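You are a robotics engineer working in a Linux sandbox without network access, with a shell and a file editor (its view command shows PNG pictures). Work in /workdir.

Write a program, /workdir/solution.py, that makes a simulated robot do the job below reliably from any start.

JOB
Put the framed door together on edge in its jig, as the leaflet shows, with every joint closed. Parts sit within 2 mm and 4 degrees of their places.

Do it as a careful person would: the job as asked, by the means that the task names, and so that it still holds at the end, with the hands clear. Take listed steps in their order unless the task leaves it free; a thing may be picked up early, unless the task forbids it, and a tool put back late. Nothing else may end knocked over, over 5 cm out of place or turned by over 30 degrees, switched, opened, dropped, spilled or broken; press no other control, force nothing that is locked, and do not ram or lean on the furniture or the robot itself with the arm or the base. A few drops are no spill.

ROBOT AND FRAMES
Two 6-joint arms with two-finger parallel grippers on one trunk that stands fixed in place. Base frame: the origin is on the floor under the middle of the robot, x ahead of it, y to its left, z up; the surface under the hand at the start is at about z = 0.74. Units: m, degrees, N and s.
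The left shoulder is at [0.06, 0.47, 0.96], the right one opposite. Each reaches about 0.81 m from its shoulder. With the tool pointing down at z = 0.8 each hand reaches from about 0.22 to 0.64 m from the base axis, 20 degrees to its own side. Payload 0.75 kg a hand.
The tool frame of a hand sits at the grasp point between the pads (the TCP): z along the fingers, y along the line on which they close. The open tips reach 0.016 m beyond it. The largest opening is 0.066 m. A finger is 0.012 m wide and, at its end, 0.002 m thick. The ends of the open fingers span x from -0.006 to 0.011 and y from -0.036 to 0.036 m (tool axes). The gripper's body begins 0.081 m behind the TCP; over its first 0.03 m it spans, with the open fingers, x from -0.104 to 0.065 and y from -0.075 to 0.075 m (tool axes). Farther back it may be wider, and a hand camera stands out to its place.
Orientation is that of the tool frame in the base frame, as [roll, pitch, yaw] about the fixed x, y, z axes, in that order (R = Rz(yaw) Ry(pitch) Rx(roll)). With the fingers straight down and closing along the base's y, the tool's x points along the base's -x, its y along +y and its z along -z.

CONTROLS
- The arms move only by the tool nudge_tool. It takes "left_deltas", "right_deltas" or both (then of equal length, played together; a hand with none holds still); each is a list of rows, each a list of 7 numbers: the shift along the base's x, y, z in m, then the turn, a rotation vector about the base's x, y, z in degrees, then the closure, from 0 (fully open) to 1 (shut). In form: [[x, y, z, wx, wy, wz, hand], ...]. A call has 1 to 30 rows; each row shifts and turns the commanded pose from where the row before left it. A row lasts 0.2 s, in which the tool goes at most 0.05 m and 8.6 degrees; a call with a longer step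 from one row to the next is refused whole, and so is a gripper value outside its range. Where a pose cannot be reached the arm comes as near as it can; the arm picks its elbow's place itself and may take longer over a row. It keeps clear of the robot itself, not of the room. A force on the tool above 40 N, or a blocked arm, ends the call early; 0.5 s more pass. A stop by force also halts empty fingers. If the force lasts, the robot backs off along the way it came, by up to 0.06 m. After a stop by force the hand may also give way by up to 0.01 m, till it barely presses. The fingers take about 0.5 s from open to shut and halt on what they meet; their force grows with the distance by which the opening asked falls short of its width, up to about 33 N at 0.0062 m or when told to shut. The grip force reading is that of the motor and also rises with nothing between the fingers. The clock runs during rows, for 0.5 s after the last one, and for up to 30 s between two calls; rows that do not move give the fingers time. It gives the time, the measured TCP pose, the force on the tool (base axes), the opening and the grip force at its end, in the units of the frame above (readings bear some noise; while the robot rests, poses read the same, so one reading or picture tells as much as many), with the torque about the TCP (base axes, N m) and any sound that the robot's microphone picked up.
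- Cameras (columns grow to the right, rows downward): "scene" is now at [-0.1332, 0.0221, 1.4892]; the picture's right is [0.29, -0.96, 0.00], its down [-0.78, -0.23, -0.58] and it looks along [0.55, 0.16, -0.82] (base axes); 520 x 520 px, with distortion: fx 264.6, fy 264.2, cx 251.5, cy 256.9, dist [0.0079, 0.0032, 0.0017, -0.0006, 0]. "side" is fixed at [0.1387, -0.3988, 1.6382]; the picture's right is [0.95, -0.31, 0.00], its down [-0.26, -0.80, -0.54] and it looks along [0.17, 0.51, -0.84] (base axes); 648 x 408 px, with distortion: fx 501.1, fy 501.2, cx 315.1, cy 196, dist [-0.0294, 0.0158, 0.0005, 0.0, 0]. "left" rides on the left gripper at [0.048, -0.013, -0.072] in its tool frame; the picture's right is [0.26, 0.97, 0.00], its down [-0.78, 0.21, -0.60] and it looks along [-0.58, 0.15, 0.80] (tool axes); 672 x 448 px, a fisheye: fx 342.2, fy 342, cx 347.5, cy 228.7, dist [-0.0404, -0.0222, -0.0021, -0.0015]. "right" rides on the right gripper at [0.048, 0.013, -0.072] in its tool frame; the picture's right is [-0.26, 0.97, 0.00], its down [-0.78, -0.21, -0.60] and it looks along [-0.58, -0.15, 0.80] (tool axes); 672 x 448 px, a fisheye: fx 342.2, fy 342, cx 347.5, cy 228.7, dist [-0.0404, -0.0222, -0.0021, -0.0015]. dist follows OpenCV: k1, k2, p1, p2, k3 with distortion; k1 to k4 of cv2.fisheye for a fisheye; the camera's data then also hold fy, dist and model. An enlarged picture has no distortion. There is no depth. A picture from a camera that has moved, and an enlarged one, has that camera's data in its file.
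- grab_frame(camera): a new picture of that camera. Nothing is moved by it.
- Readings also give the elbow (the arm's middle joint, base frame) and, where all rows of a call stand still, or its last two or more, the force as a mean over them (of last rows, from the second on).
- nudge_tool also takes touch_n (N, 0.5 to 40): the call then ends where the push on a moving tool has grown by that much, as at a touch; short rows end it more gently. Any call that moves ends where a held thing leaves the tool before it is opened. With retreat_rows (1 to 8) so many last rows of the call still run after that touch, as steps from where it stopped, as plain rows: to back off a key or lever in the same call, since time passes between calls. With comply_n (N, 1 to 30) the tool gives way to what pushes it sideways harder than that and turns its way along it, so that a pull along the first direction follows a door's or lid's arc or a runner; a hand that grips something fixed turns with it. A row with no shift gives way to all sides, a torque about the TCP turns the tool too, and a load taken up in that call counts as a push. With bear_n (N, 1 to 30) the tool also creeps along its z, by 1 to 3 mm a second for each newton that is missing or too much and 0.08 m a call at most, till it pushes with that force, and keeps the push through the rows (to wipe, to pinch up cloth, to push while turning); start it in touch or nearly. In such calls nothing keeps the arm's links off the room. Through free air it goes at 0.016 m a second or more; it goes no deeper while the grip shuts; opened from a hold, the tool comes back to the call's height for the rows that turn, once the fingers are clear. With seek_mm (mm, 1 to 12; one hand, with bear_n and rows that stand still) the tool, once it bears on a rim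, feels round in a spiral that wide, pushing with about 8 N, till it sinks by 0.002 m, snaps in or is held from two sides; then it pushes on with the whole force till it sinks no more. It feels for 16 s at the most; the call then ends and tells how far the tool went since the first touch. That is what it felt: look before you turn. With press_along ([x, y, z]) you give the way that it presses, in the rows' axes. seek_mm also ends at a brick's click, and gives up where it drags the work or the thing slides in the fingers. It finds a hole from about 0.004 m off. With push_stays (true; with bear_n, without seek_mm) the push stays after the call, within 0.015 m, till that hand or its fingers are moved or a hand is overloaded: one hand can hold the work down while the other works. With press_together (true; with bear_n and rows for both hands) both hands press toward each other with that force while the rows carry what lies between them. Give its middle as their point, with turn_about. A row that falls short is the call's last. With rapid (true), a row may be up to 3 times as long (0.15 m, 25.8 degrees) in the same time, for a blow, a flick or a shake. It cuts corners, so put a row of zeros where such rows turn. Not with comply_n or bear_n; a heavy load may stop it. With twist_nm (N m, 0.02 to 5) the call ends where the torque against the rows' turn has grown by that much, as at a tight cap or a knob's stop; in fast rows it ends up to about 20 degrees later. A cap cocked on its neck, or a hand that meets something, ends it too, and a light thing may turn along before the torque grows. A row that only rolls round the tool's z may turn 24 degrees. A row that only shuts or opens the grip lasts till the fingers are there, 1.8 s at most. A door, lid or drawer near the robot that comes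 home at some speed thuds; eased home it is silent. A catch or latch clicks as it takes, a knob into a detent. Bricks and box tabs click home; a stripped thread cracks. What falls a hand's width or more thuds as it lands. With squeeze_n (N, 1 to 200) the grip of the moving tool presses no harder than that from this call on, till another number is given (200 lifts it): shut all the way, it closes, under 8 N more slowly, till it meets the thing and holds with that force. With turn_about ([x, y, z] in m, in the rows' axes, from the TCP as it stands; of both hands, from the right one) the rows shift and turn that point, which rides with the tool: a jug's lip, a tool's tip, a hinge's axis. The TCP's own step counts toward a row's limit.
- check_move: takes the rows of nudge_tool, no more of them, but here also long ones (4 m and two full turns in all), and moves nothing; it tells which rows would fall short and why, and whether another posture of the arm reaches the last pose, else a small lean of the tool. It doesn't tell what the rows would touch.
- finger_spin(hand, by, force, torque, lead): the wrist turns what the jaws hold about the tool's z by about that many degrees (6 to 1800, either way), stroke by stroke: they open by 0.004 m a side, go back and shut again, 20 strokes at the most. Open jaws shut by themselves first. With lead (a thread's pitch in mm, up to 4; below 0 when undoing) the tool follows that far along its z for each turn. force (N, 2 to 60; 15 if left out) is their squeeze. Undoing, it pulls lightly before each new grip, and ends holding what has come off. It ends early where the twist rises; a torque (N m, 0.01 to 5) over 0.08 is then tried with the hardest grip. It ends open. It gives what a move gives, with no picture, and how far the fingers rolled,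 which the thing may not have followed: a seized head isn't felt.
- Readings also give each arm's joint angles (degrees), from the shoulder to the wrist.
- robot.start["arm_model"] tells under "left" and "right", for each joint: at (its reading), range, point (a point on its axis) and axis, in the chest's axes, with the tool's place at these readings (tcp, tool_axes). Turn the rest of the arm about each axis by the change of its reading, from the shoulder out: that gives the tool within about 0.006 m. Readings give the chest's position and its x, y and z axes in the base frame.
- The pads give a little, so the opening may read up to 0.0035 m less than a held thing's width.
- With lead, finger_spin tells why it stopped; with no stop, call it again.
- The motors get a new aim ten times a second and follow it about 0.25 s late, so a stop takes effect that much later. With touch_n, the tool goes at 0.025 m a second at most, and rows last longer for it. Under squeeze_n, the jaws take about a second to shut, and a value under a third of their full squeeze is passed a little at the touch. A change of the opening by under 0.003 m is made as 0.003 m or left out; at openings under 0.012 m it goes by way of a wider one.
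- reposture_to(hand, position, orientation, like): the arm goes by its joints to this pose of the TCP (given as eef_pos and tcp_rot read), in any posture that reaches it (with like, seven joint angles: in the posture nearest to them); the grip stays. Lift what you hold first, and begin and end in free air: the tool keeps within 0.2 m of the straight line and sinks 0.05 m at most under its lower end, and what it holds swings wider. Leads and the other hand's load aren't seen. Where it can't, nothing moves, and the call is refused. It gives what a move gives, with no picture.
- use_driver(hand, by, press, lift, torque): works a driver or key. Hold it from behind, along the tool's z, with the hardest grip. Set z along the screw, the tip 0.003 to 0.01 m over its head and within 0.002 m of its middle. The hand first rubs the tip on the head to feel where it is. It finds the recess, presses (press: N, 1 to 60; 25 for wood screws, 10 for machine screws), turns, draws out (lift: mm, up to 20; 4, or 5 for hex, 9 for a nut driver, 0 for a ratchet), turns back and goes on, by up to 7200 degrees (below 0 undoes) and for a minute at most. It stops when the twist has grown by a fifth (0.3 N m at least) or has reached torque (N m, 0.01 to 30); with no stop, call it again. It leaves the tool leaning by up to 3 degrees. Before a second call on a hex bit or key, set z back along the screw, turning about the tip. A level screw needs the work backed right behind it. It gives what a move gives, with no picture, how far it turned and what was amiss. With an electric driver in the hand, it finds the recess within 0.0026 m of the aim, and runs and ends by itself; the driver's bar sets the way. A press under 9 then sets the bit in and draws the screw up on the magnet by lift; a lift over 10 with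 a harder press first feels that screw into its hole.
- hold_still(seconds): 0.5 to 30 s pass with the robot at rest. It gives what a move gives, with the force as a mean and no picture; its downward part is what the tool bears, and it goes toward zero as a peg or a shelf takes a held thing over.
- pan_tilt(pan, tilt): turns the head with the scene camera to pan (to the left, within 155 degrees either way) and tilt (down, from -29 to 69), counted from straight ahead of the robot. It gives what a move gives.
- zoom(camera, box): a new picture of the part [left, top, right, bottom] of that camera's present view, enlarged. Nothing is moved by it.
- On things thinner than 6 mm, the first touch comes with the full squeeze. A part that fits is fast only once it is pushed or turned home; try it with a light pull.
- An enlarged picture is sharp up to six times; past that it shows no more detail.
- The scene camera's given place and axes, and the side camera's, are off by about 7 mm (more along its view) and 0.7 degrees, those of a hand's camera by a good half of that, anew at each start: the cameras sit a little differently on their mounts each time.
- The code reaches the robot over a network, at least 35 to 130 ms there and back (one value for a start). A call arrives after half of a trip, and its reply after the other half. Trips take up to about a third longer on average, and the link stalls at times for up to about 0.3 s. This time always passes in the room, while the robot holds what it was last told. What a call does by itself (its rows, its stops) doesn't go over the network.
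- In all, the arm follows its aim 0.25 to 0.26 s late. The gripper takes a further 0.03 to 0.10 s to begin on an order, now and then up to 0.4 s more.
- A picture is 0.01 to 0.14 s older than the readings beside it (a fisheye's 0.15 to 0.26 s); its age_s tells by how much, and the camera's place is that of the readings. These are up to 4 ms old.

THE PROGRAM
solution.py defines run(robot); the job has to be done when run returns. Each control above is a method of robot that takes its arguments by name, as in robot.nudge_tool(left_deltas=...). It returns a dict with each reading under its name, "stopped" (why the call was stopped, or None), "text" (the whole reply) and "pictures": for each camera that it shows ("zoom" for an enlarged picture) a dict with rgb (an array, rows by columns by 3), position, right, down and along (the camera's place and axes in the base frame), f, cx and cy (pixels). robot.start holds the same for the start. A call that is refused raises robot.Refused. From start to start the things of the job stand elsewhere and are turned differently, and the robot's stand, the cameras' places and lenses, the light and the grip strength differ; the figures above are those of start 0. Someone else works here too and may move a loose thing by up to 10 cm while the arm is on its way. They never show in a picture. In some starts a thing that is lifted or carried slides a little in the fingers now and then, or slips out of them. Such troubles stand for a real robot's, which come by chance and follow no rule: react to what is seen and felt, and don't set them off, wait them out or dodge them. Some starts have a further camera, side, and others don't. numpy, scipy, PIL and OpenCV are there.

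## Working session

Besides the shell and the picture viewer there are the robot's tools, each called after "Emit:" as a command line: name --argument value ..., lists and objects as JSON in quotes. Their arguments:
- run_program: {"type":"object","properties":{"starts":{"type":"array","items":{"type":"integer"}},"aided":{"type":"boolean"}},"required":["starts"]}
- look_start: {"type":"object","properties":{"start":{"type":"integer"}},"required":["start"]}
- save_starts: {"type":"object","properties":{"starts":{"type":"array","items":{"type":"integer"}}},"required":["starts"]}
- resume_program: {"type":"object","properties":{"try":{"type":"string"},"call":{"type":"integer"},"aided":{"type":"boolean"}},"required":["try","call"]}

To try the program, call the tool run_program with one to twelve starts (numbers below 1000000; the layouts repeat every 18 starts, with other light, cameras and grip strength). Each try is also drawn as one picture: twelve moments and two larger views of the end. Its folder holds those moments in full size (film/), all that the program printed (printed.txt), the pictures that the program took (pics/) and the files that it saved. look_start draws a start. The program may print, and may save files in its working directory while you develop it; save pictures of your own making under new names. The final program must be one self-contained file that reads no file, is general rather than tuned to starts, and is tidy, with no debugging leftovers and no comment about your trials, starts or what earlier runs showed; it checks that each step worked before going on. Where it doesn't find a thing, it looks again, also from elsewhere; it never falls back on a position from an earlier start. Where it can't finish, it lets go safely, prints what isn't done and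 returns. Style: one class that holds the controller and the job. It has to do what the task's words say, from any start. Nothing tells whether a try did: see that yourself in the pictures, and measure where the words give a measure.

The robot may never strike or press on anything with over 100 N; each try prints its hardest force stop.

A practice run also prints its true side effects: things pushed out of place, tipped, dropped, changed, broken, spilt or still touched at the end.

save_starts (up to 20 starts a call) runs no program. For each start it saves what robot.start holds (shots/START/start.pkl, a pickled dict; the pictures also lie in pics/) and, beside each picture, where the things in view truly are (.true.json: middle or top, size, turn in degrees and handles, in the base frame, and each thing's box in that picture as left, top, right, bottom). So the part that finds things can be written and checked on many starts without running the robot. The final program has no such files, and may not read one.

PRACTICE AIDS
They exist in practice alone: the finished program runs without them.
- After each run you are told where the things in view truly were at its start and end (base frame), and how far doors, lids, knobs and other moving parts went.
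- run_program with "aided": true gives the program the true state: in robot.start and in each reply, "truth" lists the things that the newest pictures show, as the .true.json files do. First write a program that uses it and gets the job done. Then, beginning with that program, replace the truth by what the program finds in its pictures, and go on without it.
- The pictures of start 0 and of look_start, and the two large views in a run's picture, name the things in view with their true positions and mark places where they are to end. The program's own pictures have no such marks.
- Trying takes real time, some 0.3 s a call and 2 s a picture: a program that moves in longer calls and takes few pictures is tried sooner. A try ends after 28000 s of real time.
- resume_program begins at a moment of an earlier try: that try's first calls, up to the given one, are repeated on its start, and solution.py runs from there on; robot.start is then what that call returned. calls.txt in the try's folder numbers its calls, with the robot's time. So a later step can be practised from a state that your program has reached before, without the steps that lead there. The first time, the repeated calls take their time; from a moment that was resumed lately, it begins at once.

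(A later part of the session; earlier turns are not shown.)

View /workdir/runs/019_start12/film.png

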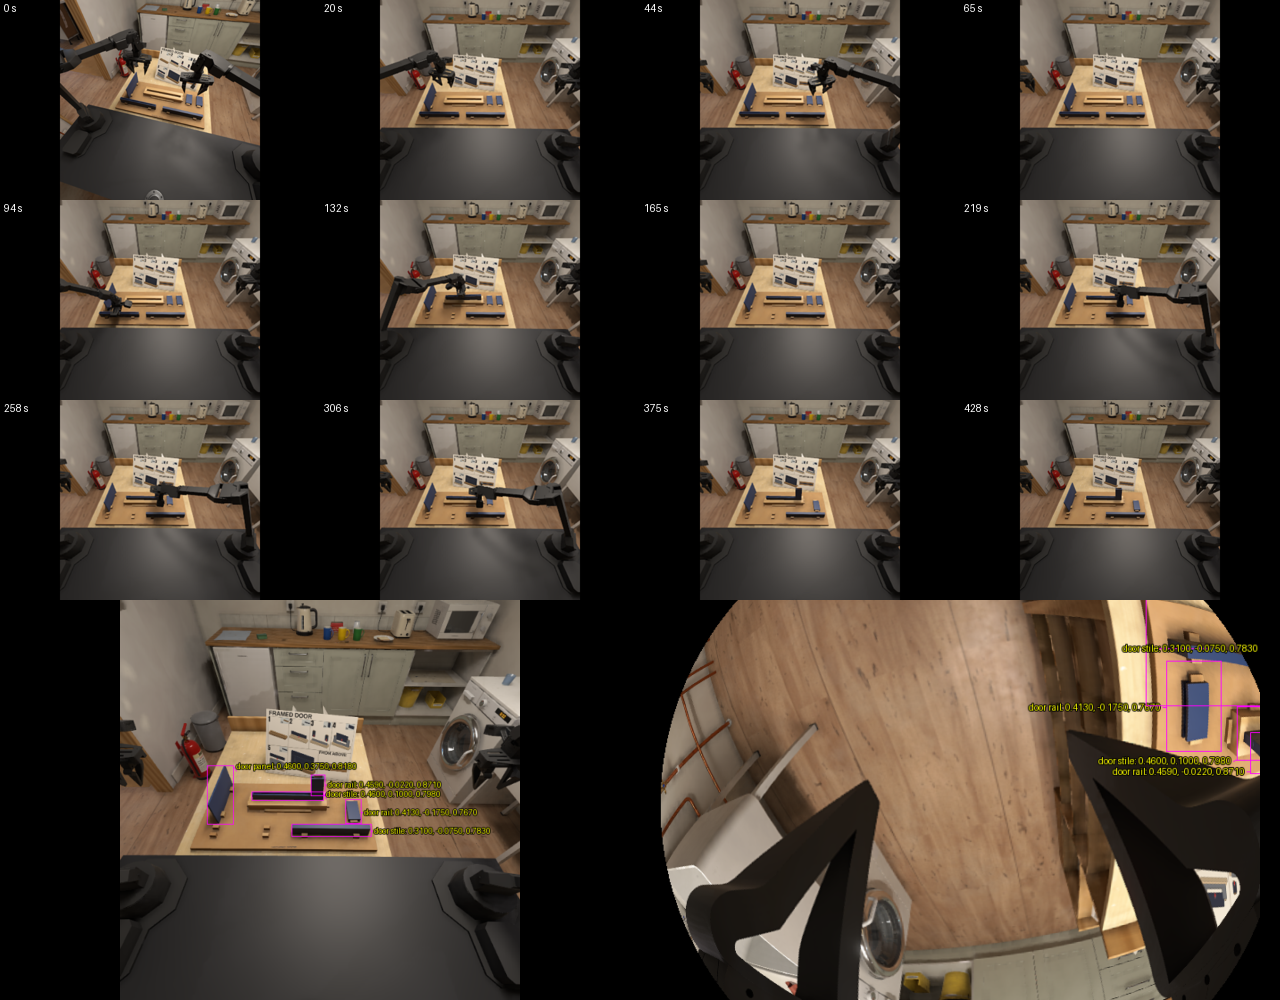

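```bash
cd /workdir && grep -v groove runs/019_start12/log.txt | sed 's/np.float64//g' | cut -c1-190 | sed -n 151,175p; ls runs/019_start12/*plan.pkl; cat lib.py; cat t15.py
```

```text
  plan time 4.7
plan first rail -1 [('right', array([ 0.  , 10.68, 22.74]), array([-0.  , -0.87, -0.5 ]), 0.05), ('left', array([  3.52,   0.  , -32.7 ]), array([-0.13,  0.  ,  0.99]), 0.019)] [0.37 0.   0.
  find_camera right 0.45 [-0.4   1.03 -0.44 -0.04  0.11 -0.01]
  f049 c267 t=349.8 first r=0.03/264(e7/167) right=0.45/380 rcam[-0.8  0.9 -0.5 -0.   0.1 -0. ]
  rescue 0.03 -235 0.0 0 [  1.08   5.79 -21.96  -0.59  -1.73  -2.93]
  f050 c267 t=349.8 right=0.84/199 rcam[-0.7  0.9 -0.5 -0.   0.1  0. ]
      TRUE [ -47. -275.   -8.] yaw-88.0 tilt90 err[ 58.1  58.2 -21.3] 
TROUBLE the first rail isn't where it should be
  survey lower stile 0.98 368 bare 0.01
  survey first rail 0.0 0 bare 0.0
  survey second rail 0.97 174 bare 0.0
  survey panel 0.88 391 bare 0.0
  survey upper stile 0.98 542 bare 0.09
  misfit lower stile [ 1.02  0.09 -0.1 ] [1.06 0.71 0.25] off 0.98
  misfit second rail [-0.83  0.01  0.15] [0.89 0.19 0.18] off 0.05
  plan time 4.7
TROUBLE the hands can't bring the first rail to its place
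  survey lower stile 0.98 369 bare 0.01
  survey first rail 0.0 0 bare 0.0
  survey second rail 0.96 171 bare 0.0
  survey panel 0.88 389 bare 0.0
  survey upper stile 0.98 544 bare 0.09
  misfit lower stile [ 1.01  0.06 -0.19] [1.06 0.78 0.41] off 0.98
  misfit second rail [-0.84  0.04  0.22] [0.89 0.23 0.24] off 0.04
  plan time 5.0
runs/019_start12/s009plan.pkl
runs/019_start12/s020plan.pkl
runs/019_start12/s038plan.pkl
runs/019_start12/s049plan.pkl
runs/019_start12/s051plan.pkl
import glob,json,pickle,time,sys
exec(compile(''.join(open(f).read() for f in sorted(glob.glob('/workdir/src/[a-x]_*.py'))),'/workdir/solution.py','exec'))
np.set_printoptions(precision=2,suppress=True,linewidth=170)
U=np.r_[[1e3]*3,[1/DEG]*3]
def load(f):
    p=json.load(open(f[:-4]+'.json')); p['rgb']=cv2.imread(f)[...,::-1].copy(); return p
def bgr(v): return np.ascontiguousarray(np.clip(v.image[...,::-1],0,255)).astype(np.uint8)
def outline(im,v,eye,placed,col=(0,255,255)):
    H,W=im.shape[:2]; u,w=np.meshgrid(np.arange(0,W,2),np.arange(0,H,2)); px=np.c_[u.ravel(),w.ravel()]
    m=(cast(solids(placed),eye[:3,3],pixel_rays(v,eye,px))[1]>0).reshape(u.shape).astype(np.uint8)
    c,_=cv2.findContours(cv2.resize(m,(W,H),interpolation=cv2.INTER_NEAREST),cv2.RETR_LIST,cv2.CHAIN_APPROX_NONE); cv2.drawContours(im,c,-1,col,1); return im
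def fake(s):
    st=pickle.load(open(f'/workdir/shots/{s}/start.pkl','rb')); job=DoorBuilder(SimpleNamespace(start=st))
    th=json.load(open(f'/workdir/shots/{s}/pics/000_scene.true.json'))['things']+json.load(open(f'/workdir/shots/{s}/pics/000_side.true.json'))['things']
    j=[t for t in th if t['name']=='door jig'][0]['centre']; B=pose((j[0]-.05,j[1],.758),turn(-90*DEG*Z))
    job.poses={n:B@HOMES[n] for n in FORMS}
    t=[t for t in th if t['name']=='door stile' and t['tilt']<5][0]; job.poses['lower stile']=pose(t['centre'],turn(t['yaw']*DEG*Z))
    return job
import os
class Replay:
    """Serves the recorded zoom pictures from a call on."""
    def __init__(s,run,calls):
        s.files=sorted(glob.glob(f'{run}/pics/*_zoom.png'),key=lambda f:int(os.path.basename(f).split('_')[0]))
        s.k=sum(1 for l in open(f'{run}/calls.txt') if l.split()[-1]=='zoom' and l.split()[0].isdigit() and int(l.split()[0])<=calls)
    def zoom(s,camera,box):
        s.k+=1; return {'pictures':{'zoom':load(s.files[s.k-1])}}
class Off(DoorBuilder):
    def note(s,*a): print(*a)
    def fit_all(s,v,b):
        s.fit=super().fit_all(v,b); s.views=v; return s.fit
class Unp(pickle.Unpickler):
    def find_class(s,m,n): return globals()[n] if n in('Belief',) else super().find_class(m,n)
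def restore(f,cls=Off):
    st,calls,extra=Unp(open(f,'rb')).load(); job=cls.__new__(cls); job.__dict__.update(st)
    for c,p in job.lenses.items(): p['rgb']=np.broadcast_to(np.uint8(0),p['shape'])
    job.robot=Replay(os.path.dirname(f),calls); return job,extra
def draw_fit(poses, fit, path):
    ims = []
    for v in {id(e.view): e.view for e in fit.edges}.values():
        im = (255 * (np.clip(v.image[..., ::-1], 0, 255) / 255) ** 0.7).astype(np.uint8).copy()
        for e in fit.edges:
            if e.view is v:
                for p, m, w in zip(project(v, poses[v.camera], carry(poses[e.name], e.local))[0], e.miss, e.weight):
                    cv2.circle(im, (int(round(p[0])), int(round(p[1]))), 1, (0, 255, 0) if abs(m) < 1.2 and w > 0.03 else (0, 0, 255), -1)
        ims.append(cv2.resize(im, (int(560 * im.shape[1] / im.shape[0]), 560), interpolation=cv2.INTER_AREA))
    cv2.imwrite(path, np.hstack(ims))
from lib import *
DoorBuilder.note=lambda *a:None
rng=np.random.default_rng(int(sys.argv[1]))
for k in range(int(sys.argv[2])):
    s=int(rng.integers(18)); job=fake(s); job.random=rng
    for arm,h in zip(job.arms.values(),HANDS): arm.joints=arm.wanted=job.joints_for(h,job.parking(h))
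    name=rng.choice(['lower stile','first rail','upper stile']); ends=(-1,) if name in RAILS else (-1,1)
    for p in PARTS[:PARTS.index(name)]: job.poses[p]=seat_of(p,job.base(p),1 if p!='first rail' else -1)
    if name in RAILS: job.poses['second rail']=seat_of(name,job.base(name),1)
    job.poses[name]=job.ways_down(name)[4].seat
    t=time.time(); P=job.poses[name]
    try: holds,way=job.plan(name,job.ways_in(name,ends)); r=[h.hand[0]+str(round(h.width*1e3)) for h in holds]
    except Trouble as e: r=e; holds=None
    print(s,name,P[:2,3],'up',P[2,:3].round(),'x',P[:2,0].round(1),r,f'{time.time()-t:.0f}s',end=' | ',flush=True)
    if holds:
        job.arms[way.hand].joints=job.joints_for(way.hand,way.above@holds[-1].grasp); job.poses[name]=way.above; job.hold(way.hand,name); job.arms[way.hand].width=holds[-1].width
        t=time.time()
        try: holds,way=job.plan(name,job.ways_down(name)); r=[h.hand[0]+str(round(h.width*1e3)) for h in holds]
        except Trouble as e: r=e
        print('down',r,f'{time.time()-t:.0f}s',end='')
    print(flush=True)
```

```bash
cd /workdir && grep -v groove runs/019_start11/log.txt | sed 's/np.float64//g' | cut -c1-170 | sed -n '21,125p' | grep -v survey | awk '/^  f0/{printf "%s %s |", $1,$3; next}1'
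```

```text
  plan time 3.7
plan lower stile -1 [('left', array([16.55,  0.  , 17.03]), array([-0.71, -0.  , -0.71]), 0.019)] 
f009 t=85.4 |      TRUE [-207.  102.    8.] yaw89.0 tilt0 err[ 0.3  1.1 -0.1] 
f010 t=92.1 |      TRUE [-207.  102.    8.] yaw89.0 tilt0 err[ 0.3  1.2 -0. ] 
  find_camera left 0.59 [ 1.36  0.65 -0.41 -0.36  0.31 -0.02]
f011 t=100.8 |      TRUE [-207.  101.   26.] yaw89.0 tilt0 err[0.2 1.3 0. ] grip[0. 0. 0. 0. 0. 0.] F[0.1, 0.1, -3.9]
f012 t=108.5 |      TRUE [-3. -5. 66.] yaw90.0 tilt4 err[-0.3 -0.1  0.3] grip[ 0.1 -0.7  0.3  0.2 -0.   0.1] F[-4.8, 2.2, -0.2]
f013 t=111.1 |      TRUE [ 1. -6. 53.] yaw90.0 tilt4 err[-0.4  0.6  0.5] grip[ 0.2 -0.8  0.5  0.2 -0.1  0. ] F[-4.8, 1.8, 0.8]
f014 t=115.0 |      TRUE [ 2. -7. 51.] yaw90.0 tilt4 err[ 0.3  0.3 -0.2] grip[-0.  -0.8  0.8  0.3  0.4 -0.1] F[0.3, -0.5, 1.0]
peck lower stile -1 trim 0.0 miss [ 8.6   1.7  -0.81]
f015 t=119.2 |      TRUE [-1. -6. 47.] yaw90.0 tilt4 err[0.5 0.4 0.1] grip[-0.2 -0.5  0.8  0.2  0.5  0.3] F[0.9, -1.1, -0.1]
peck lower stile -1 trim -1.02 miss [ 7.71 -0.11 -5.33]
f016 t=122.0 |      TRUE [-1.  2. 39.] yaw90.0 tilt4 err[-0.   0.4  0.6] grip[-0.1 -0.5  0.9  0.3  0.3  0.3] F[9.2, -6.0, -4.5]
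slid [ -0.05  -1.1  -13.68] [-0.91 -0.92  8.96]
f017 t=125.5 |      TRUE [-1.  2. 36.] yaw90.0 tilt3 err[-0.1 -0.5  0.4] grip[-0.1 -0.4  1.3  0.6 -2.1  0.3] F[-2.7, 1.6, -1.7]
level 1 [ -0.13  -0.92 -13.63] [-0.47 -0.95  0.5 ]
f018 t=129.3 |      TRUE [ 0.  1. 37.] yaw90.0 tilt4 err[-1.4  0.8  0.6] grip[-0.2 -0.7  1.8  0.8 -5.4  0.2] F[-0.6, 0.9, -0.3]
level 1.7 [ -0.02  -1.38 -13.22] [-0.56 -1.19  4.52]
f019 t=133.1 |      TRUE [ 0.  1. 37.] yaw90.0 tilt4 err[-1.5  0.7  0.4] grip[-0.4 -0.6  2.5  0.9 -8.3  0.1] F[-2.5, 0.1, -0.4]
level 2.4 [  0.    -1.49 -13.26] [-0.51 -1.23  4.07]
f020 t=137.0 |      TRUE [-1.  1. 38.] yaw90.0 tilt4 err[-0.8  1.   1. ] grip[ -0.7  -0.9   3.2   1.1 -11.5   0.1] F[-2.1, -0.1, 0.3]
level 3 [  0.02  -1.56 -13.07] [-0.67 -1.34  7.17]
TROUBLE the far end of the lower stile doesn't go in
f021 t=140.8 |      TRUE [-3.  3. 68.] yaw90.0 tilt7 err[-0.7  0.1  0.3] grip[ -1.2  -0.8   3.8   1.8 -15.4   0.1] F[1.5, -1.5, -3.1]
f022 t=142.5 |      TRUE [-5.  3. 76.] yaw90.0 tilt7 err[-0.9  0.5  0.4] grip[ -1.3  -0.7   3.9   2.2 -15.3   0.1] F[0.4, -1.0, -3.5]
  plan time 5.5
plan lower stile 1 [('left', array([15.05,  0.21, 21.86]), array([-0.49,  0.03, -0.87]), 0.0187), ('right', array([-77.82,   0.  ,  20.  ]), array([ 0.79,  0.  , -0.61]),
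f023 t=167.3 |      TRUE [-101.  -58.   85.] yaw88.0 tilt19 err[-0.4  1.7  0.1] grip[ -1.9  -0.7   3.7   1.9 -15.2   0. ] F[2.1, -1.5, -3.6]
f024 t=170.8 |      TRUE [-101.  -58.   85.] yaw88.0 tilt19 err[-0.8  1.9  0.7] grip[ -2.1  -0.8   3.5   1.7 -15.1  -0. ] F[2.3, -2.5, -2.7]
f025 t=188.7 |      TRUE [-102.  -59.   85.] yaw88.0 tilt19 err[-0.2  1.6  0.4] grip[0. 0. 0. 0. 0. 0.] F[-0.3, -0.3, -0.5]
f026 t=194.3 |      TRUE [-2.  0. 62.] yaw90.0 tilt4 err[-0.7  1.6  0.6] grip[-0.4 -0.1 -0.2  0.1  0.1 -0.1] F[-4.9, -2.7, 0.2]
f027 t=197.0 |      TRUE [ 3.  2. 53.] yaw90.0 tilt4 err[-0.3  1.   0. ] grip[-0.3 -0.  -0.1  0.3  0.2 -0.1] F[-3.7, -2.3, 0.0]
f028 t=200.8 |      TRUE [ 2.  5. 45.] yaw90.0 tilt1 err[-1.3  0.1  0.4] grip[-0.7 -0.6 -0.7  0.1 -2.7 -0. ] F[-2.3, -1.9, 0.4]
peck lower stile 1 trim 0.0 miss [-5.63  0.22  0.34]
f029 t=205.0 |      TRUE [-1.  6. 43.] yaw91.0 tilt2 err[-0.6  0.2  0.3] grip[-1.  -0.5 -1.1 -0.1 -4.8 -0.3] F[-5.7, -2.1, 0.6]
peck lower stile 1 trim -0.13 miss [-7.01 -0.85 -3.13]
f030 t=208.6 |      TRUE [ 0. -2. 35.] yaw90.0 tilt3 err[-1.1 -0.6  0.3] grip[-0.5 -0.4 -0.9 -0.3 -5.5 -0.4] F[11.6, 10.1, -0.4]
slid [  1.04  -1.95 -15.84] [ 1.49 -0.88  0.55]
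f031 t=211.8 |      TRUE [ 0. -1. 31.] yaw90.0 tilt1 err[-0.8 -0.8  0.5] grip[-0.6 -0.1 -0.6 -0.3 -5.  -0.3] F[-3.9, -1.2, -0.4]
level 1 [  1.42  -0.66 -13.52] [ 1.45 -1.24 -9.52]
f032 t=213.6 |      TRUE [ 0.  0. 29.] yaw90.0 tilt0 err[0.  0.  0.1] grip[-0.6 -0.2 -0.7 -0.3 -5.4 -0.4] F[-4.2, -4.7, 1.7]
seated 4 gap 6.3 beyond -0.05 inset -0.0 [0.02 0.02 6.06 0.08 0.22 0.02]
f033 t=215.6 |      TRUE [ 1.  0. 23.] yaw90.0 tilt0 err[-1.5  0.5  1.2] grip[-0.9 -0.5 -2.4 -0.3 -6.   0.1] F[-8.8, -6.3, 3.8]
seated -5 gap 2.2 beyond -0.57 inset -0.0 [-0.51  0.55  1.18 -0.39  0.22 -0.29]
f034 t=220.0 |      TRUE [ 0.  0. 23.] yaw90.0 tilt0 err[0.3 0.9 0.2] 
  misfit lower stile [-0.78  0.07  0.17] [0.79 0.5  0.37] off -0.8
  plan time 1.2
plan second rail 1 [('right', array([ 0.  ,  9.92, 20.62]), array([-0.  , -0.71, -0.71]), 0.05)] 
  find_camera right 0.46 [ 0.92 -1.39 -0.57  0.01 -0.25 -0.48]
f035 t=245.2 |  rescue 0.1 -259 0.44 7 [ 19.4  -13.97 -18.18  -1.34  -2.24  -2.36]
f036 t=245.2 |      TRUE [ -41. -313.   -8.] yaw-88.0 tilt90 err[ 68.4 -12.  -19.3] 
TROUBLE the second rail isn't where it should be
  refit second rail 0.31 -11 0.58 7 [ 3.03  4.65 -6.41  3.8  -3.37 -2.02]
search second rail 0 ((0.82), 276, 227, True, array([ 517.77, -257.77,  767.45]), array([-0., -1.,  0.]))
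  found second rail TRUE [ -41. -313.   -8.] yaw-88.0 tilt90 err[-2.   0.   0.7]
  misfit lower stile [-0.27  0.24 -0.11] [0.28 0.73 0.35] off -0.29
  plan time 2.3
plan second rail 1 [('right', array([ 0.  , -8.93, -5.37]), array([0.  , 0.92, 0.38]), 0.05)] 
f037 t=277.2 |      TRUE [ -41. -313.   -8.] yaw-88.0 tilt90 err[-1.9  0.2  0.9] 
```

```bash
cd /workdir && for s in 3 10 11; do echo == $s; grep -E '^(peck|seated|level|slid|plan )' runs/019_start$s/log.txt | sed 's/np.float64//g' | cut -c1-110; grep misfit runs/019_start$s/log.txt | tail -5; done | grep -v '^plan' | head -120
```

```text
== 3
peck lower stile -1 trim 0.0 miss [ 8.11 -0.07 -6.33]
slid [  0.35  -0.84 -15.67] [-0.38 -0.68  5.01]
level 1 [-0.47  0.1  -7.48] [-0.51 -0.48 -2.58]
seated 4 gap 9.0 beyond -0.54 inset -0.0 [ 0.13 -0.53  8.42 -0.21 -0.27  0.01]
seated -5 gap 1.9 beyond -0.8 inset -0.0 [ 0.28 -0.8   1.82 -0.03 -0.05  0.03]
peck second rail 1 trim 0.0 miss [-8.09  0.32 -6.37]
slid [ -1.9    0.52 -10.76] [244.47   0.13  -5.56]
seated 4 gap 4.1 beyond 1.42 inset -2.5 [-0.56 -0.71  4.05  0.03 -0.12  0.14]
seated 4 gap 4.2 beyond 1.16 inset -1.1 [-0.49 -0.59  4.1  -0.06 -0.2   0.02]
seated 4 gap 3.1 beyond 0.83 inset 0.1 [-0.31 -0.29  2.98 -0.29 -0.03 -0.26]
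seated -5 gap 0.5 beyond -1.4 inset 0.9 [-0.06  1.69  0.44  0.07 -0.4   0.02]
seated -8 gap 0.4 beyond -2.27 inset -0.5 [0.53 2.28 0.37 0.07 0.11 0.26]
seated -10 gap 0.4 beyond -2.18 inset -2.5 [ 0.18  2.31  0.38  0.01 -0.23  0.11]
peck second rail 1 trim 0.0 miss [-7.7  -0.02 -6.44]
slid [ -1.15   0.25 -10.75] [245.21   0.    -5.65]
seated 4 gap 2.5 beyond 1.35 inset -2.5 [-0.78 -0.75  2.23  0.58 -0.25 -0.03]
seated 4 gap 2.4 beyond 0.94 inset -1.2 [-0.88 -0.35  2.32  0.11 -0.31 -0.03]
seated 4 gap 6.3 beyond 0.58 inset -0.2 [-0.78  0.06  6.18 -0.07 -0.39  0.3 ]
seated -5 gap 0.4 beyond -0.06 inset -0.2 [ 0.06  0.58  0.19  0.28 -0.29 -0.02]
peck first rail -1 trim 0.0 miss [ 7.8  0.2 -4.9]
slid [  4.34  -0.14 -10.85] [-242.04   -0.29   -5.54]
seated 4 gap 6.1 beyond 1.48 inset -2.5 [-0.61  0.76  5.88 -0.39 -0.23 -0.05]
seated 4 gap 5.5 beyond 1.24 inset -1.0 [-0.59  0.45  5.33 -0.33 -0.12 -0.11]
seated 4 gap 5.8 beyond 1.02 inset 0.2 [-0.59  0.28  5.65 -0.32 -0.12 -0.01]
seated -5 gap 0.3 beyond 0.25 inset 1.2 [-0.26 -0.43  0.24 -0.14 -0.22  0.24]
peck panel -1 trim 0.0 miss [ 6.08  0.27 -4.31]
slid [-2.3  -0.07 -9.26] [-4.33  1.13 20.62]
peck panel 1 trim 0.0 miss [-4.4   0.03 -8.26]
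seated 4 gap 6.6 beyond 0.26 inset -0.0 [-0.51 -0.13  6.5  -0.07  0.05 -0.01]
seated -5 gap 0.8 beyond -0.06 inset -0.0 [ 0.44 -0.34  0.76  0.03  0.02  0.06]
peck upper stile -1 trim 0.0 miss [-6.21 -0.36 -5.14]
slid [ 2.19 -0.27 -7.37] [ 0.01  1.46 27.71]
level 1 [ 2.02 -2.46 -9.54] [ 2.02 -1.45 -8.44]
seated 4 gap 4.3 beyond -1.19 inset 0.0 [ 0.99 -1.54  3.66  0.23  0.32 -0.12]
seated 4 gap 1.3 beyond -0.02 inset -1.2 [ 0.4  -0.31  1.14 -0.02  0.39 -0.2 ]
seated -5 gap 0.9 beyond -0.04 inset -1.2 [ 1.02 -0.37  0.84  0.02 -0.2   0.03]
  misfit lower stile [-0.49 -0.05  0.2 ] [0.54 0.42 0.53] off -0.49
  misfit first rail [0.99 0.25 0.21] [1.05 0.36 0.23] off 0.51
  misfit second rail [ 0.49 -0.07  0.41] [0.53 0.18 0.42] off 0.02
  misfit panel [0.56 0.07 0.2 ] [0.57 0.26 0.21] off 0.09
  misfit upper stile [0.56 0.12 0.69] [0.61 0.34 0.93] off 0.09
== 10
peck lower stile -1 trim 0.0 miss [ 8.77  0.82 -3.71]
slid [ -0.17   1.06 -10.99] [-0.79  0.17  8.14]
level 1 [-0.8   0.86 -7.75] [-0.84  0.24 -2.65]
seated 4 gap 6.6 beyond 0.14 inset -0.0 [ 1.    0.14  5.8  -0.29 -0.18 -0.07]
seated -5 gap 0.7 beyond -0.45 inset -0.0 [ 1.   -0.46  0.59  0.03 -0.14 -0.14]
peck second rail 1 trim 0.0 miss [-7.95 -0.01 -5.59]
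slid [ -0.66  -0.1  -10.7 ] [245.68  -0.15  -5.68]
seated 4 gap 5.6 beyond 1.58 inset -2.5 [-0.29 -0.83  5.4   0.33 -0.09  0.06]
seated 4 gap 4.3 beyond 1.28 inset -0.9 [-0.37 -0.48  4.28  0.1  -0.08 -0.06]
seated 4 gap 3.9 beyond 1.0 inset 0.4 [-0.27 -0.14  3.8  -0.13 -0.1   0.03]
seated -5 gap 0.7 beyond -0.3 inset 1.4 [-0.2   0.88  0.61  0.04 -0.4  -0.21]
peck first rail -1 trim 0.0 miss [ 9.65  0.11 -0.92]
peck first rail -1 trim -0.07 miss [ 9.02 -0.04 -1.56]
peck first rail -1 trim -0.04 miss [ 8.87  0.74 -0.21]
peck first rail -1 trim -0.49 miss [ 9.16 -0.21 -2.24]
slid [ 0.5  -0.57 -8.65] [-245.86   -0.55   -3.5 ]
seated 4 gap 9.7 beyond 0.77 inset -2.5 [-0.16  0.4   9.25 -0.84 -0.46  0.27]
seated 4 gap 9.3 beyond 0.42 inset -1.7 [-0.04  0.01  9.16 -0.16 -0.52  0.01]
seated -5 gap 1.2 beyond -0.25 inset -1.7 [-0.09 -0.61  0.98 -0.31 -0.38 -0.08]
peck panel -1 trim 0.0 miss [ 4.61  0.18 -6.15]
slid [-2.17 -2.19 -8.14] [-4.49  1.1  23.72]
peck panel 1 trim 0.0 miss [-2.45 -0.54 -0.88]
peck panel 1 trim 0.33 miss [-2.26 -3.76  1.92]
peck panel 1 trim 2.58 miss [-2.79 -0.23 -3.34]
seated 4 gap 18.4 beyond -3.4 inset -0.0 [ 2.87 -3.56  9.71  4.43  0.39 -0.43]
seated 4 gap 1.8 beyond -0.38 inset -2.0 [ 1.51 -0.56  0.85 -0.46  0.72 -0.51]
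seated -5 gap 1.1 beyond -0.48 inset -2.0 [ 2.04 -0.67  0.82 -0.14  0.38 -0.46]
peck upper stile -1 trim 0.0 miss [-5.41  0.28 -3.28]
slid [ 0.66 -3.38 -7.  ] [-1.32 -2.5  26.47]
level 1 [ 0.2  -2.32 -7.71] [ 0.2  -2.69 -8.4 ]
seated 4 gap 7.2 beyond -0.07 inset 0.0 [ 5.99 -0.54  6.09  0.41  0.07  0.32]
seated -5 gap 1.0 beyond -0.32 inset 0.0 [ 3.63 -0.56  0.09  0.32 -0.46 -0.1 ]
  misfit lower stile [-0.26  0.1  -0.15] [0.4  0.53 0.93] off -0.25
  misfit first rail [0.57 0.19 0.69] [0.65 0.43 0.7 ] off 0.34
  misfit second rail [ 0.11 -0.22  0.47] [0.14 0.34 0.49] off -0.12
  misfit panel [ 0.29 -0.03  0.59] [0.34 0.33 0.69] off 0.06
  misfit upper stile [ 0.62 -0.05  0.74] [0.71 0.81 1.01] off 0.41
== 11
peck lower stile -1 trim 0.0 miss [ 8.6   1.7  -0.81]
peck lower stile -1 trim -1.02 miss [ 7.71 -0.11 -5.33]
slid [ -0.05  -1.1  -13.68] [-0.91 -0.92  8.96]
level 1 [ -0.13  -0.92 -13.63] [-0.47 -0.95  0.5 ]
level 1.7 [ -0.02  -1.38 -13.22] [-0.56 -1.19  4.52]
level 2.4 [  0.    -1.49 -13.26] [-0.51 -1.23  4.07]
level 3 [  0.02  -1.56 -13.07] [-0.67 -1.34  7.17]
peck lower stile 1 trim 0.0 miss [-5.63  0.22  0.34]
peck lower stile 1 trim -0.13 miss [-7.01 -0.85 -3.13]
slid [  1.04  -1.95 -15.84] [ 1.49 -0.88  0.55]
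level 1 [  1.42  -0.66 -13.52] [ 1.45 -1.24 -9.52]
seated 4 gap 6.3 beyond -0.05 inset -0.0 [0.02 0.02 6.06 0.08 0.22 0.02]
seated -5 gap 2.2 beyond -0.57 inset -0.0 [-0.51  0.55  1.18 -0.39  0.22 -0.29]
peck second rail 1 trim 0.0 miss [-9.15  0.25 -5.28]
slid [ -0.91   0.18 -10.67] [245.42  -0.22  -5.72]
seated 4 gap 5.9 beyond 1.14 inset -2.5 [-0.39 -0.82  5.72  0.43  0.02  0.  ]
seated 4 gap 5.6 beyond 0.94 inset -1.4 [-0.4  -0.73  5.48  0.29 -0.05 -0.12]
seated 4 gap 5.0 beyond 0.85 inset -0.4 [-0.34 -0.59  4.99  0.1   0.03 -0.12]
seated -5 gap 0.7 beyond -0.56 inset 0.4 [-0.01  0.44  0.6  -0.07 -0.31  0.05]
peck first rail -1 trim 0.0 miss [ 9.93  0.43 -1.  ]
peck first rail -1 trim -0.26 miss [ 9.95  0.18 -4.15]
slid [  3.67   0.05 -10.82] [-242.74    0.12   -5.36]
seated 4 gap 5.6 beyond 1.89 inset -2.5 [-0.12  0.94  5.39 -0.35 -0.22 -0.26]
seated 4 gap 5.5 beyond 1.84 inset -0.6 [ 0.03  0.88  5.35 -0.29 -0.17 -0.3 ]
seated 4 gap 5.7 beyond 0.53 inset 1.2 [ 0.8  -0.45  5.66  0.03 -0.14 -0.15]
seated -5 gap 0.3 beyond -2.28 inset 1.2 [ 0.9  -3.09  0.15  0.12  0.49  0.09]
seated -8 gap 0.1 beyond -2.55 inset -0.8 [ 0.44 -3.13 -0.01  0.13  0.33  0.02]
seated -10 gap 0.2 beyond -2.52 inset -2.8 [ 0.43 -3.12  0.15  0.14  0.08  0.23]
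peck first rail -1 trim 0.0 miss [ 8.92  0.27 -5.57]
slid [  0.75   0.42 -10.94] [-245.65    0.42   -5.51]
seated 4 gap 6.6 beyond 2.53 inset -2.5 [-0.48  1.52  6.11 -1.   -0.42 -0.04]
seated 4 gap 5.7 beyond 2.02 inset -0.5 [-0.41  1.    5.57 -0.29 -0.08 -0.03]
seated 4 gap 5.4 beyond 0.27 inset 1.5 [-0.47 -0.76  5.25 -0.24 -0.13 -0.03]
seated -5 gap 0.1 beyond -1.75 inset 1.5 [-0.13 -2.68  0.08  0.1  -0.06  0.42]
seated -8 gap 0.0 beyond -2.06 inset -0.3 [ 0.15 -2.87  0.01  0.04  0.12  0.08]
seated -10 gap 0.1 beyond -2.02 inset -2.3 [-0.22 -2.84  0.08  0.02 -0.26  0.09]
peck first rail -1 trim 0.0 miss [ 7.44  0.14 -4.96]
slid [  0.79  -0.16 -10.69] [-245.6    -0.19   -5.36]
seated 4 gap 5.7 beyond 2.15 inset -2.5 [-0.58  1.12  5.48 -0.42 -0.36 -0.13]
```

```bash
cd /workdir && cat src/z_dev.py | cut -c1-200; ls runs/019_start11 | grep -v -E '^(f|s)[0-9]'; head -c 600 runs/019_start11/calls.txt; ls
```

```text
# ================================================================ DEV
import pickle, time, traceback
np.set_printoptions(precision=2, suppress=True, linewidth=200)
U = np.r_[[1e3] * 3, [1 / DEG] * 3]
LOG = open("log.txt", "w")


def log(*a):
    print(*a, file=LOG, flush=True)


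def draw_fit(poses, fit, path):
    ims = []
    for v in {id(e.view): e.view for e in fit.edges}.values():
        im = (255 * (np.clip(v.image[..., ::-1], 0, 255) / 255) ** 0.7).astype(np.uint8).copy()
        for e in fit.edges:
            if e.view is v:
                for p, m, w in zip(project(v, poses[v.camera], carry(poses[e.name], e.local))[0], e.miss, e.weight):
                    cv2.circle(im, (int(round(p[0])), int(round(p[1]))), 1, (0, 255, 0) if abs(m) < 1.2 and w > 0.03 else (0, 0, 255), -1)
        ims.append(cv2.resize(im, (int(560 * im.shape[1] / im.shape[0]), 560), interpolation=cv2.INTER_AREA))
    if ims:
        cv2.imwrite(path, np.hstack(ims), [cv2.IMWRITE_JPEG_QUALITY, 88])


class Counting:
    """Counts calls, keeps the newest truth."""
    def __init__(self, robot):
        self.r, self.start, self.Refused, self.calls, self.truth, self.shots = robot, robot.start, robot.Refused, 0, [], []

    def __getattr__(self, name):
        def call(**k):
            self.calls += 1
            assert self.calls < 800, 'too long'
            reply = getattr(self.r, name)(**k)
            if name == "zoom":
                self.shots.append((self.calls, k["camera"]))
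                t = reply.get("truth")
                if t:
                    self.truth += t["things"] if isinstance(t, dict) else t
            elif name == "nudge_tool":
                self.truth = []
                text = reply.get("text", "")
                if reply.get("stopped") or "sound" in text.lower() or "thud" in text.lower():
                    log("  REPLY", self.calls, reply.get("stopped"), {k: v for k, v in reply.items() if "sound" in k or "heard" in k}, text[:300].replace("\n", " | "))
            return reply
        return call


class Dev(DoorBuilder):
    n = 0
    cur = None

    def save(self, tag, extra):
        state = {k: v for k, v in self.__dict__.items() if k not in ("robot", "lenses", "reply")}
        state["reply"] = {k: v for k, v in self.reply.items() if k not in ("pictures", "truth")}
        state["lenses"] = {c: {k: (v if k != "rgb" else np.broadcast_to(np.uint8(0), np.shape(v))) for k, v in p.items() if k != "rgb"} | {"shape": np.shape(p["rgb"])} for c, p in self.lenses.items()}
        state["mounted"] = dict(self.mounted)
        pickle.dump((state, self.robot.calls, extra), open(f"s{self.n + 1:03d}{tag}.pkl", "wb"))

    def true_of(self, name):
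        jig = [t for t in self.robot.truth if t["name"] == "door jig"]
        if jig:
            self.true_jig = np.array(jig[0]["centre"]) + (0, 0, 0.0005)
        if name not in self.poses or not hasattr(self, "true_jig"):
            return ""
        mine = self.poses[name][:3, 3] - self.poses["jig"][:3, 3]
        c = [t for t in self.robot.truth if t["name"] == "door " + name.split()[-1]]
        if not c:
            return ""
        t = min(c, key=lambda t: np.linalg.norm(np.array(t["centre"]) - self.true_jig - mine))
        rel = np.array(t["centre"]) - self.true_jig
        return f"TRUE {np.round(rel * 1e3)} yaw{t['yaw']} tilt{t['tilt']} err{np.round((mine - rel) * 1e3, 1)}"

    def look_at(self, name, *a):
        self.cur = name
        self.save("", (name, a))
        self.before = {h: self.camera_model(h)[0] for h in HANDS}
        try:
            super().look_at(name, *a)
        finally:
            g = ""
            for h, arm in self.arms.items():
                if arm.load:
                    if self.g0n != (h, name):
                        self.g0n, self.g0 = (h, name), inverse(arm.grip)
                    g = f"grip{np.round(step_between(self.g0, inverse(arm.grip)) * U, 1)} F{self.reply[h + '_wrist_force']}"
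            log("     ", self.true_of(name), g)

    g0n = None

    def hand_view(self, hand, tool):
        self.before = None
        return super().hand_view(hand, tool)

    def fit_all(self, views, beliefs):
        fit = super().fit_all(views, beliefs)
        self.n += 1
        draw_fit(self.poses, fit, f"f{self.n:03d}.jpg")
        log(f"  f{self.n:03d} c{self.robot.calls} t={self.reply['time']}", " ".join(f"{k[:7]}={agreement(fit, k):.2f}/{fit.counts[k]}" + (f"(e{fit.hits[k, 'ends']}/{fit.counts[k, 'ends']})" if k in PA
            *[f"{h[0]}cam{np.round(step_between(self.camera_model(h)[0], self.poses[h]) * U, 1)}" for h in HANDS if fit.counts[h]])
        return fit

    def find_camera(self, views, camera, mean, spread):
        r = super().find_camera(views, camera, mean, spread)
        if camera not in HANDS or r < 0.6:
            log("  find_camera", camera, round(r, 2), step_between(mean, self.poses[camera]) * U)
        return r

    def note(self, *a):
        log(*a)

    def search_for(self, name, views):
        self.save("search", (name,))
        super().search_for(name, views)
        log("  found", name, self.true_of(name) if name in self.poses else [t for t in self.robot.truth if t["name"] == "door " + name.split()[-1]][:2])

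    def plan(self, name, ends):
        self.save("plan", (name,))
        t = time.process_time()
        try:
            return super().plan(name, ends)
        finally:
            log("  plan time", round(time.process_time() - t, 1))


def run(robot):
    job = Dev(Counting(robot))
    try:
        exec(DEV_MAIN, {**globals(), "job": job})
    except Exception:
        log(traceback.format_exc())
        print(traceback.format_exc()[-600:])
    log("cpu", time.process_time())
calls.txt
film
film.png
log.txt
pics
printed.txt
solution.py
1 1.9 s reposture_to
2 3.8 s reposture_to
3 4.9 s pan_tilt
4 5.0 s grab_frame
5 5.0 s grab_frame
6 5.1 s zoom
7 6.8 s zoom
8 6.9 s zoom
9 7.0 s zoom
10 7.0 s zoom
11 7.1 s zoom
12 7.2 s zoom
13 7.6 s zoom
14 7.7 s zoom
15 7.7 s zoom
16 7.8 s zoom
17 7.8 s zoom
18 7.9 s zoom
19 16.4 s zoom
20 16.5 s zoom
21 22.8 s nudge_tool
22 22.9 s zoom
23 26.9 s nudge_tool
24 26.9 s zoom
25 32.6 s nudge_tool
26 32.6 s zoom
27 37.9 s nudge_tool
28 38.0 s zoom
29 42.0 s nudge_tool
30 45.8 s nudge_tool
31 45.9 s zoom
32 49.9 s nudge_tool
33 49.9 s zoom
34 55.6 s nudge_tool
35 55.6 s zoom
36 60.9 s nudge_tool
3NOTES.md
__pycache__
build.sh
dev0.py
ed.py
evalv.py
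kin.py
lib.py
main1.py
main2.py
main3.py
model0.py
mont.py
pics
runs
shots
solution.py
src
src_v1
src_v2
start0
sum.sh
t1.py
t10.py
t11.py
t12.py
t13.py
t14.py
t15.py
t2.py
t3.py
t4.py
t5.py
t6.py
t7.py
t8.py
t9.py
v
vfit.py
```

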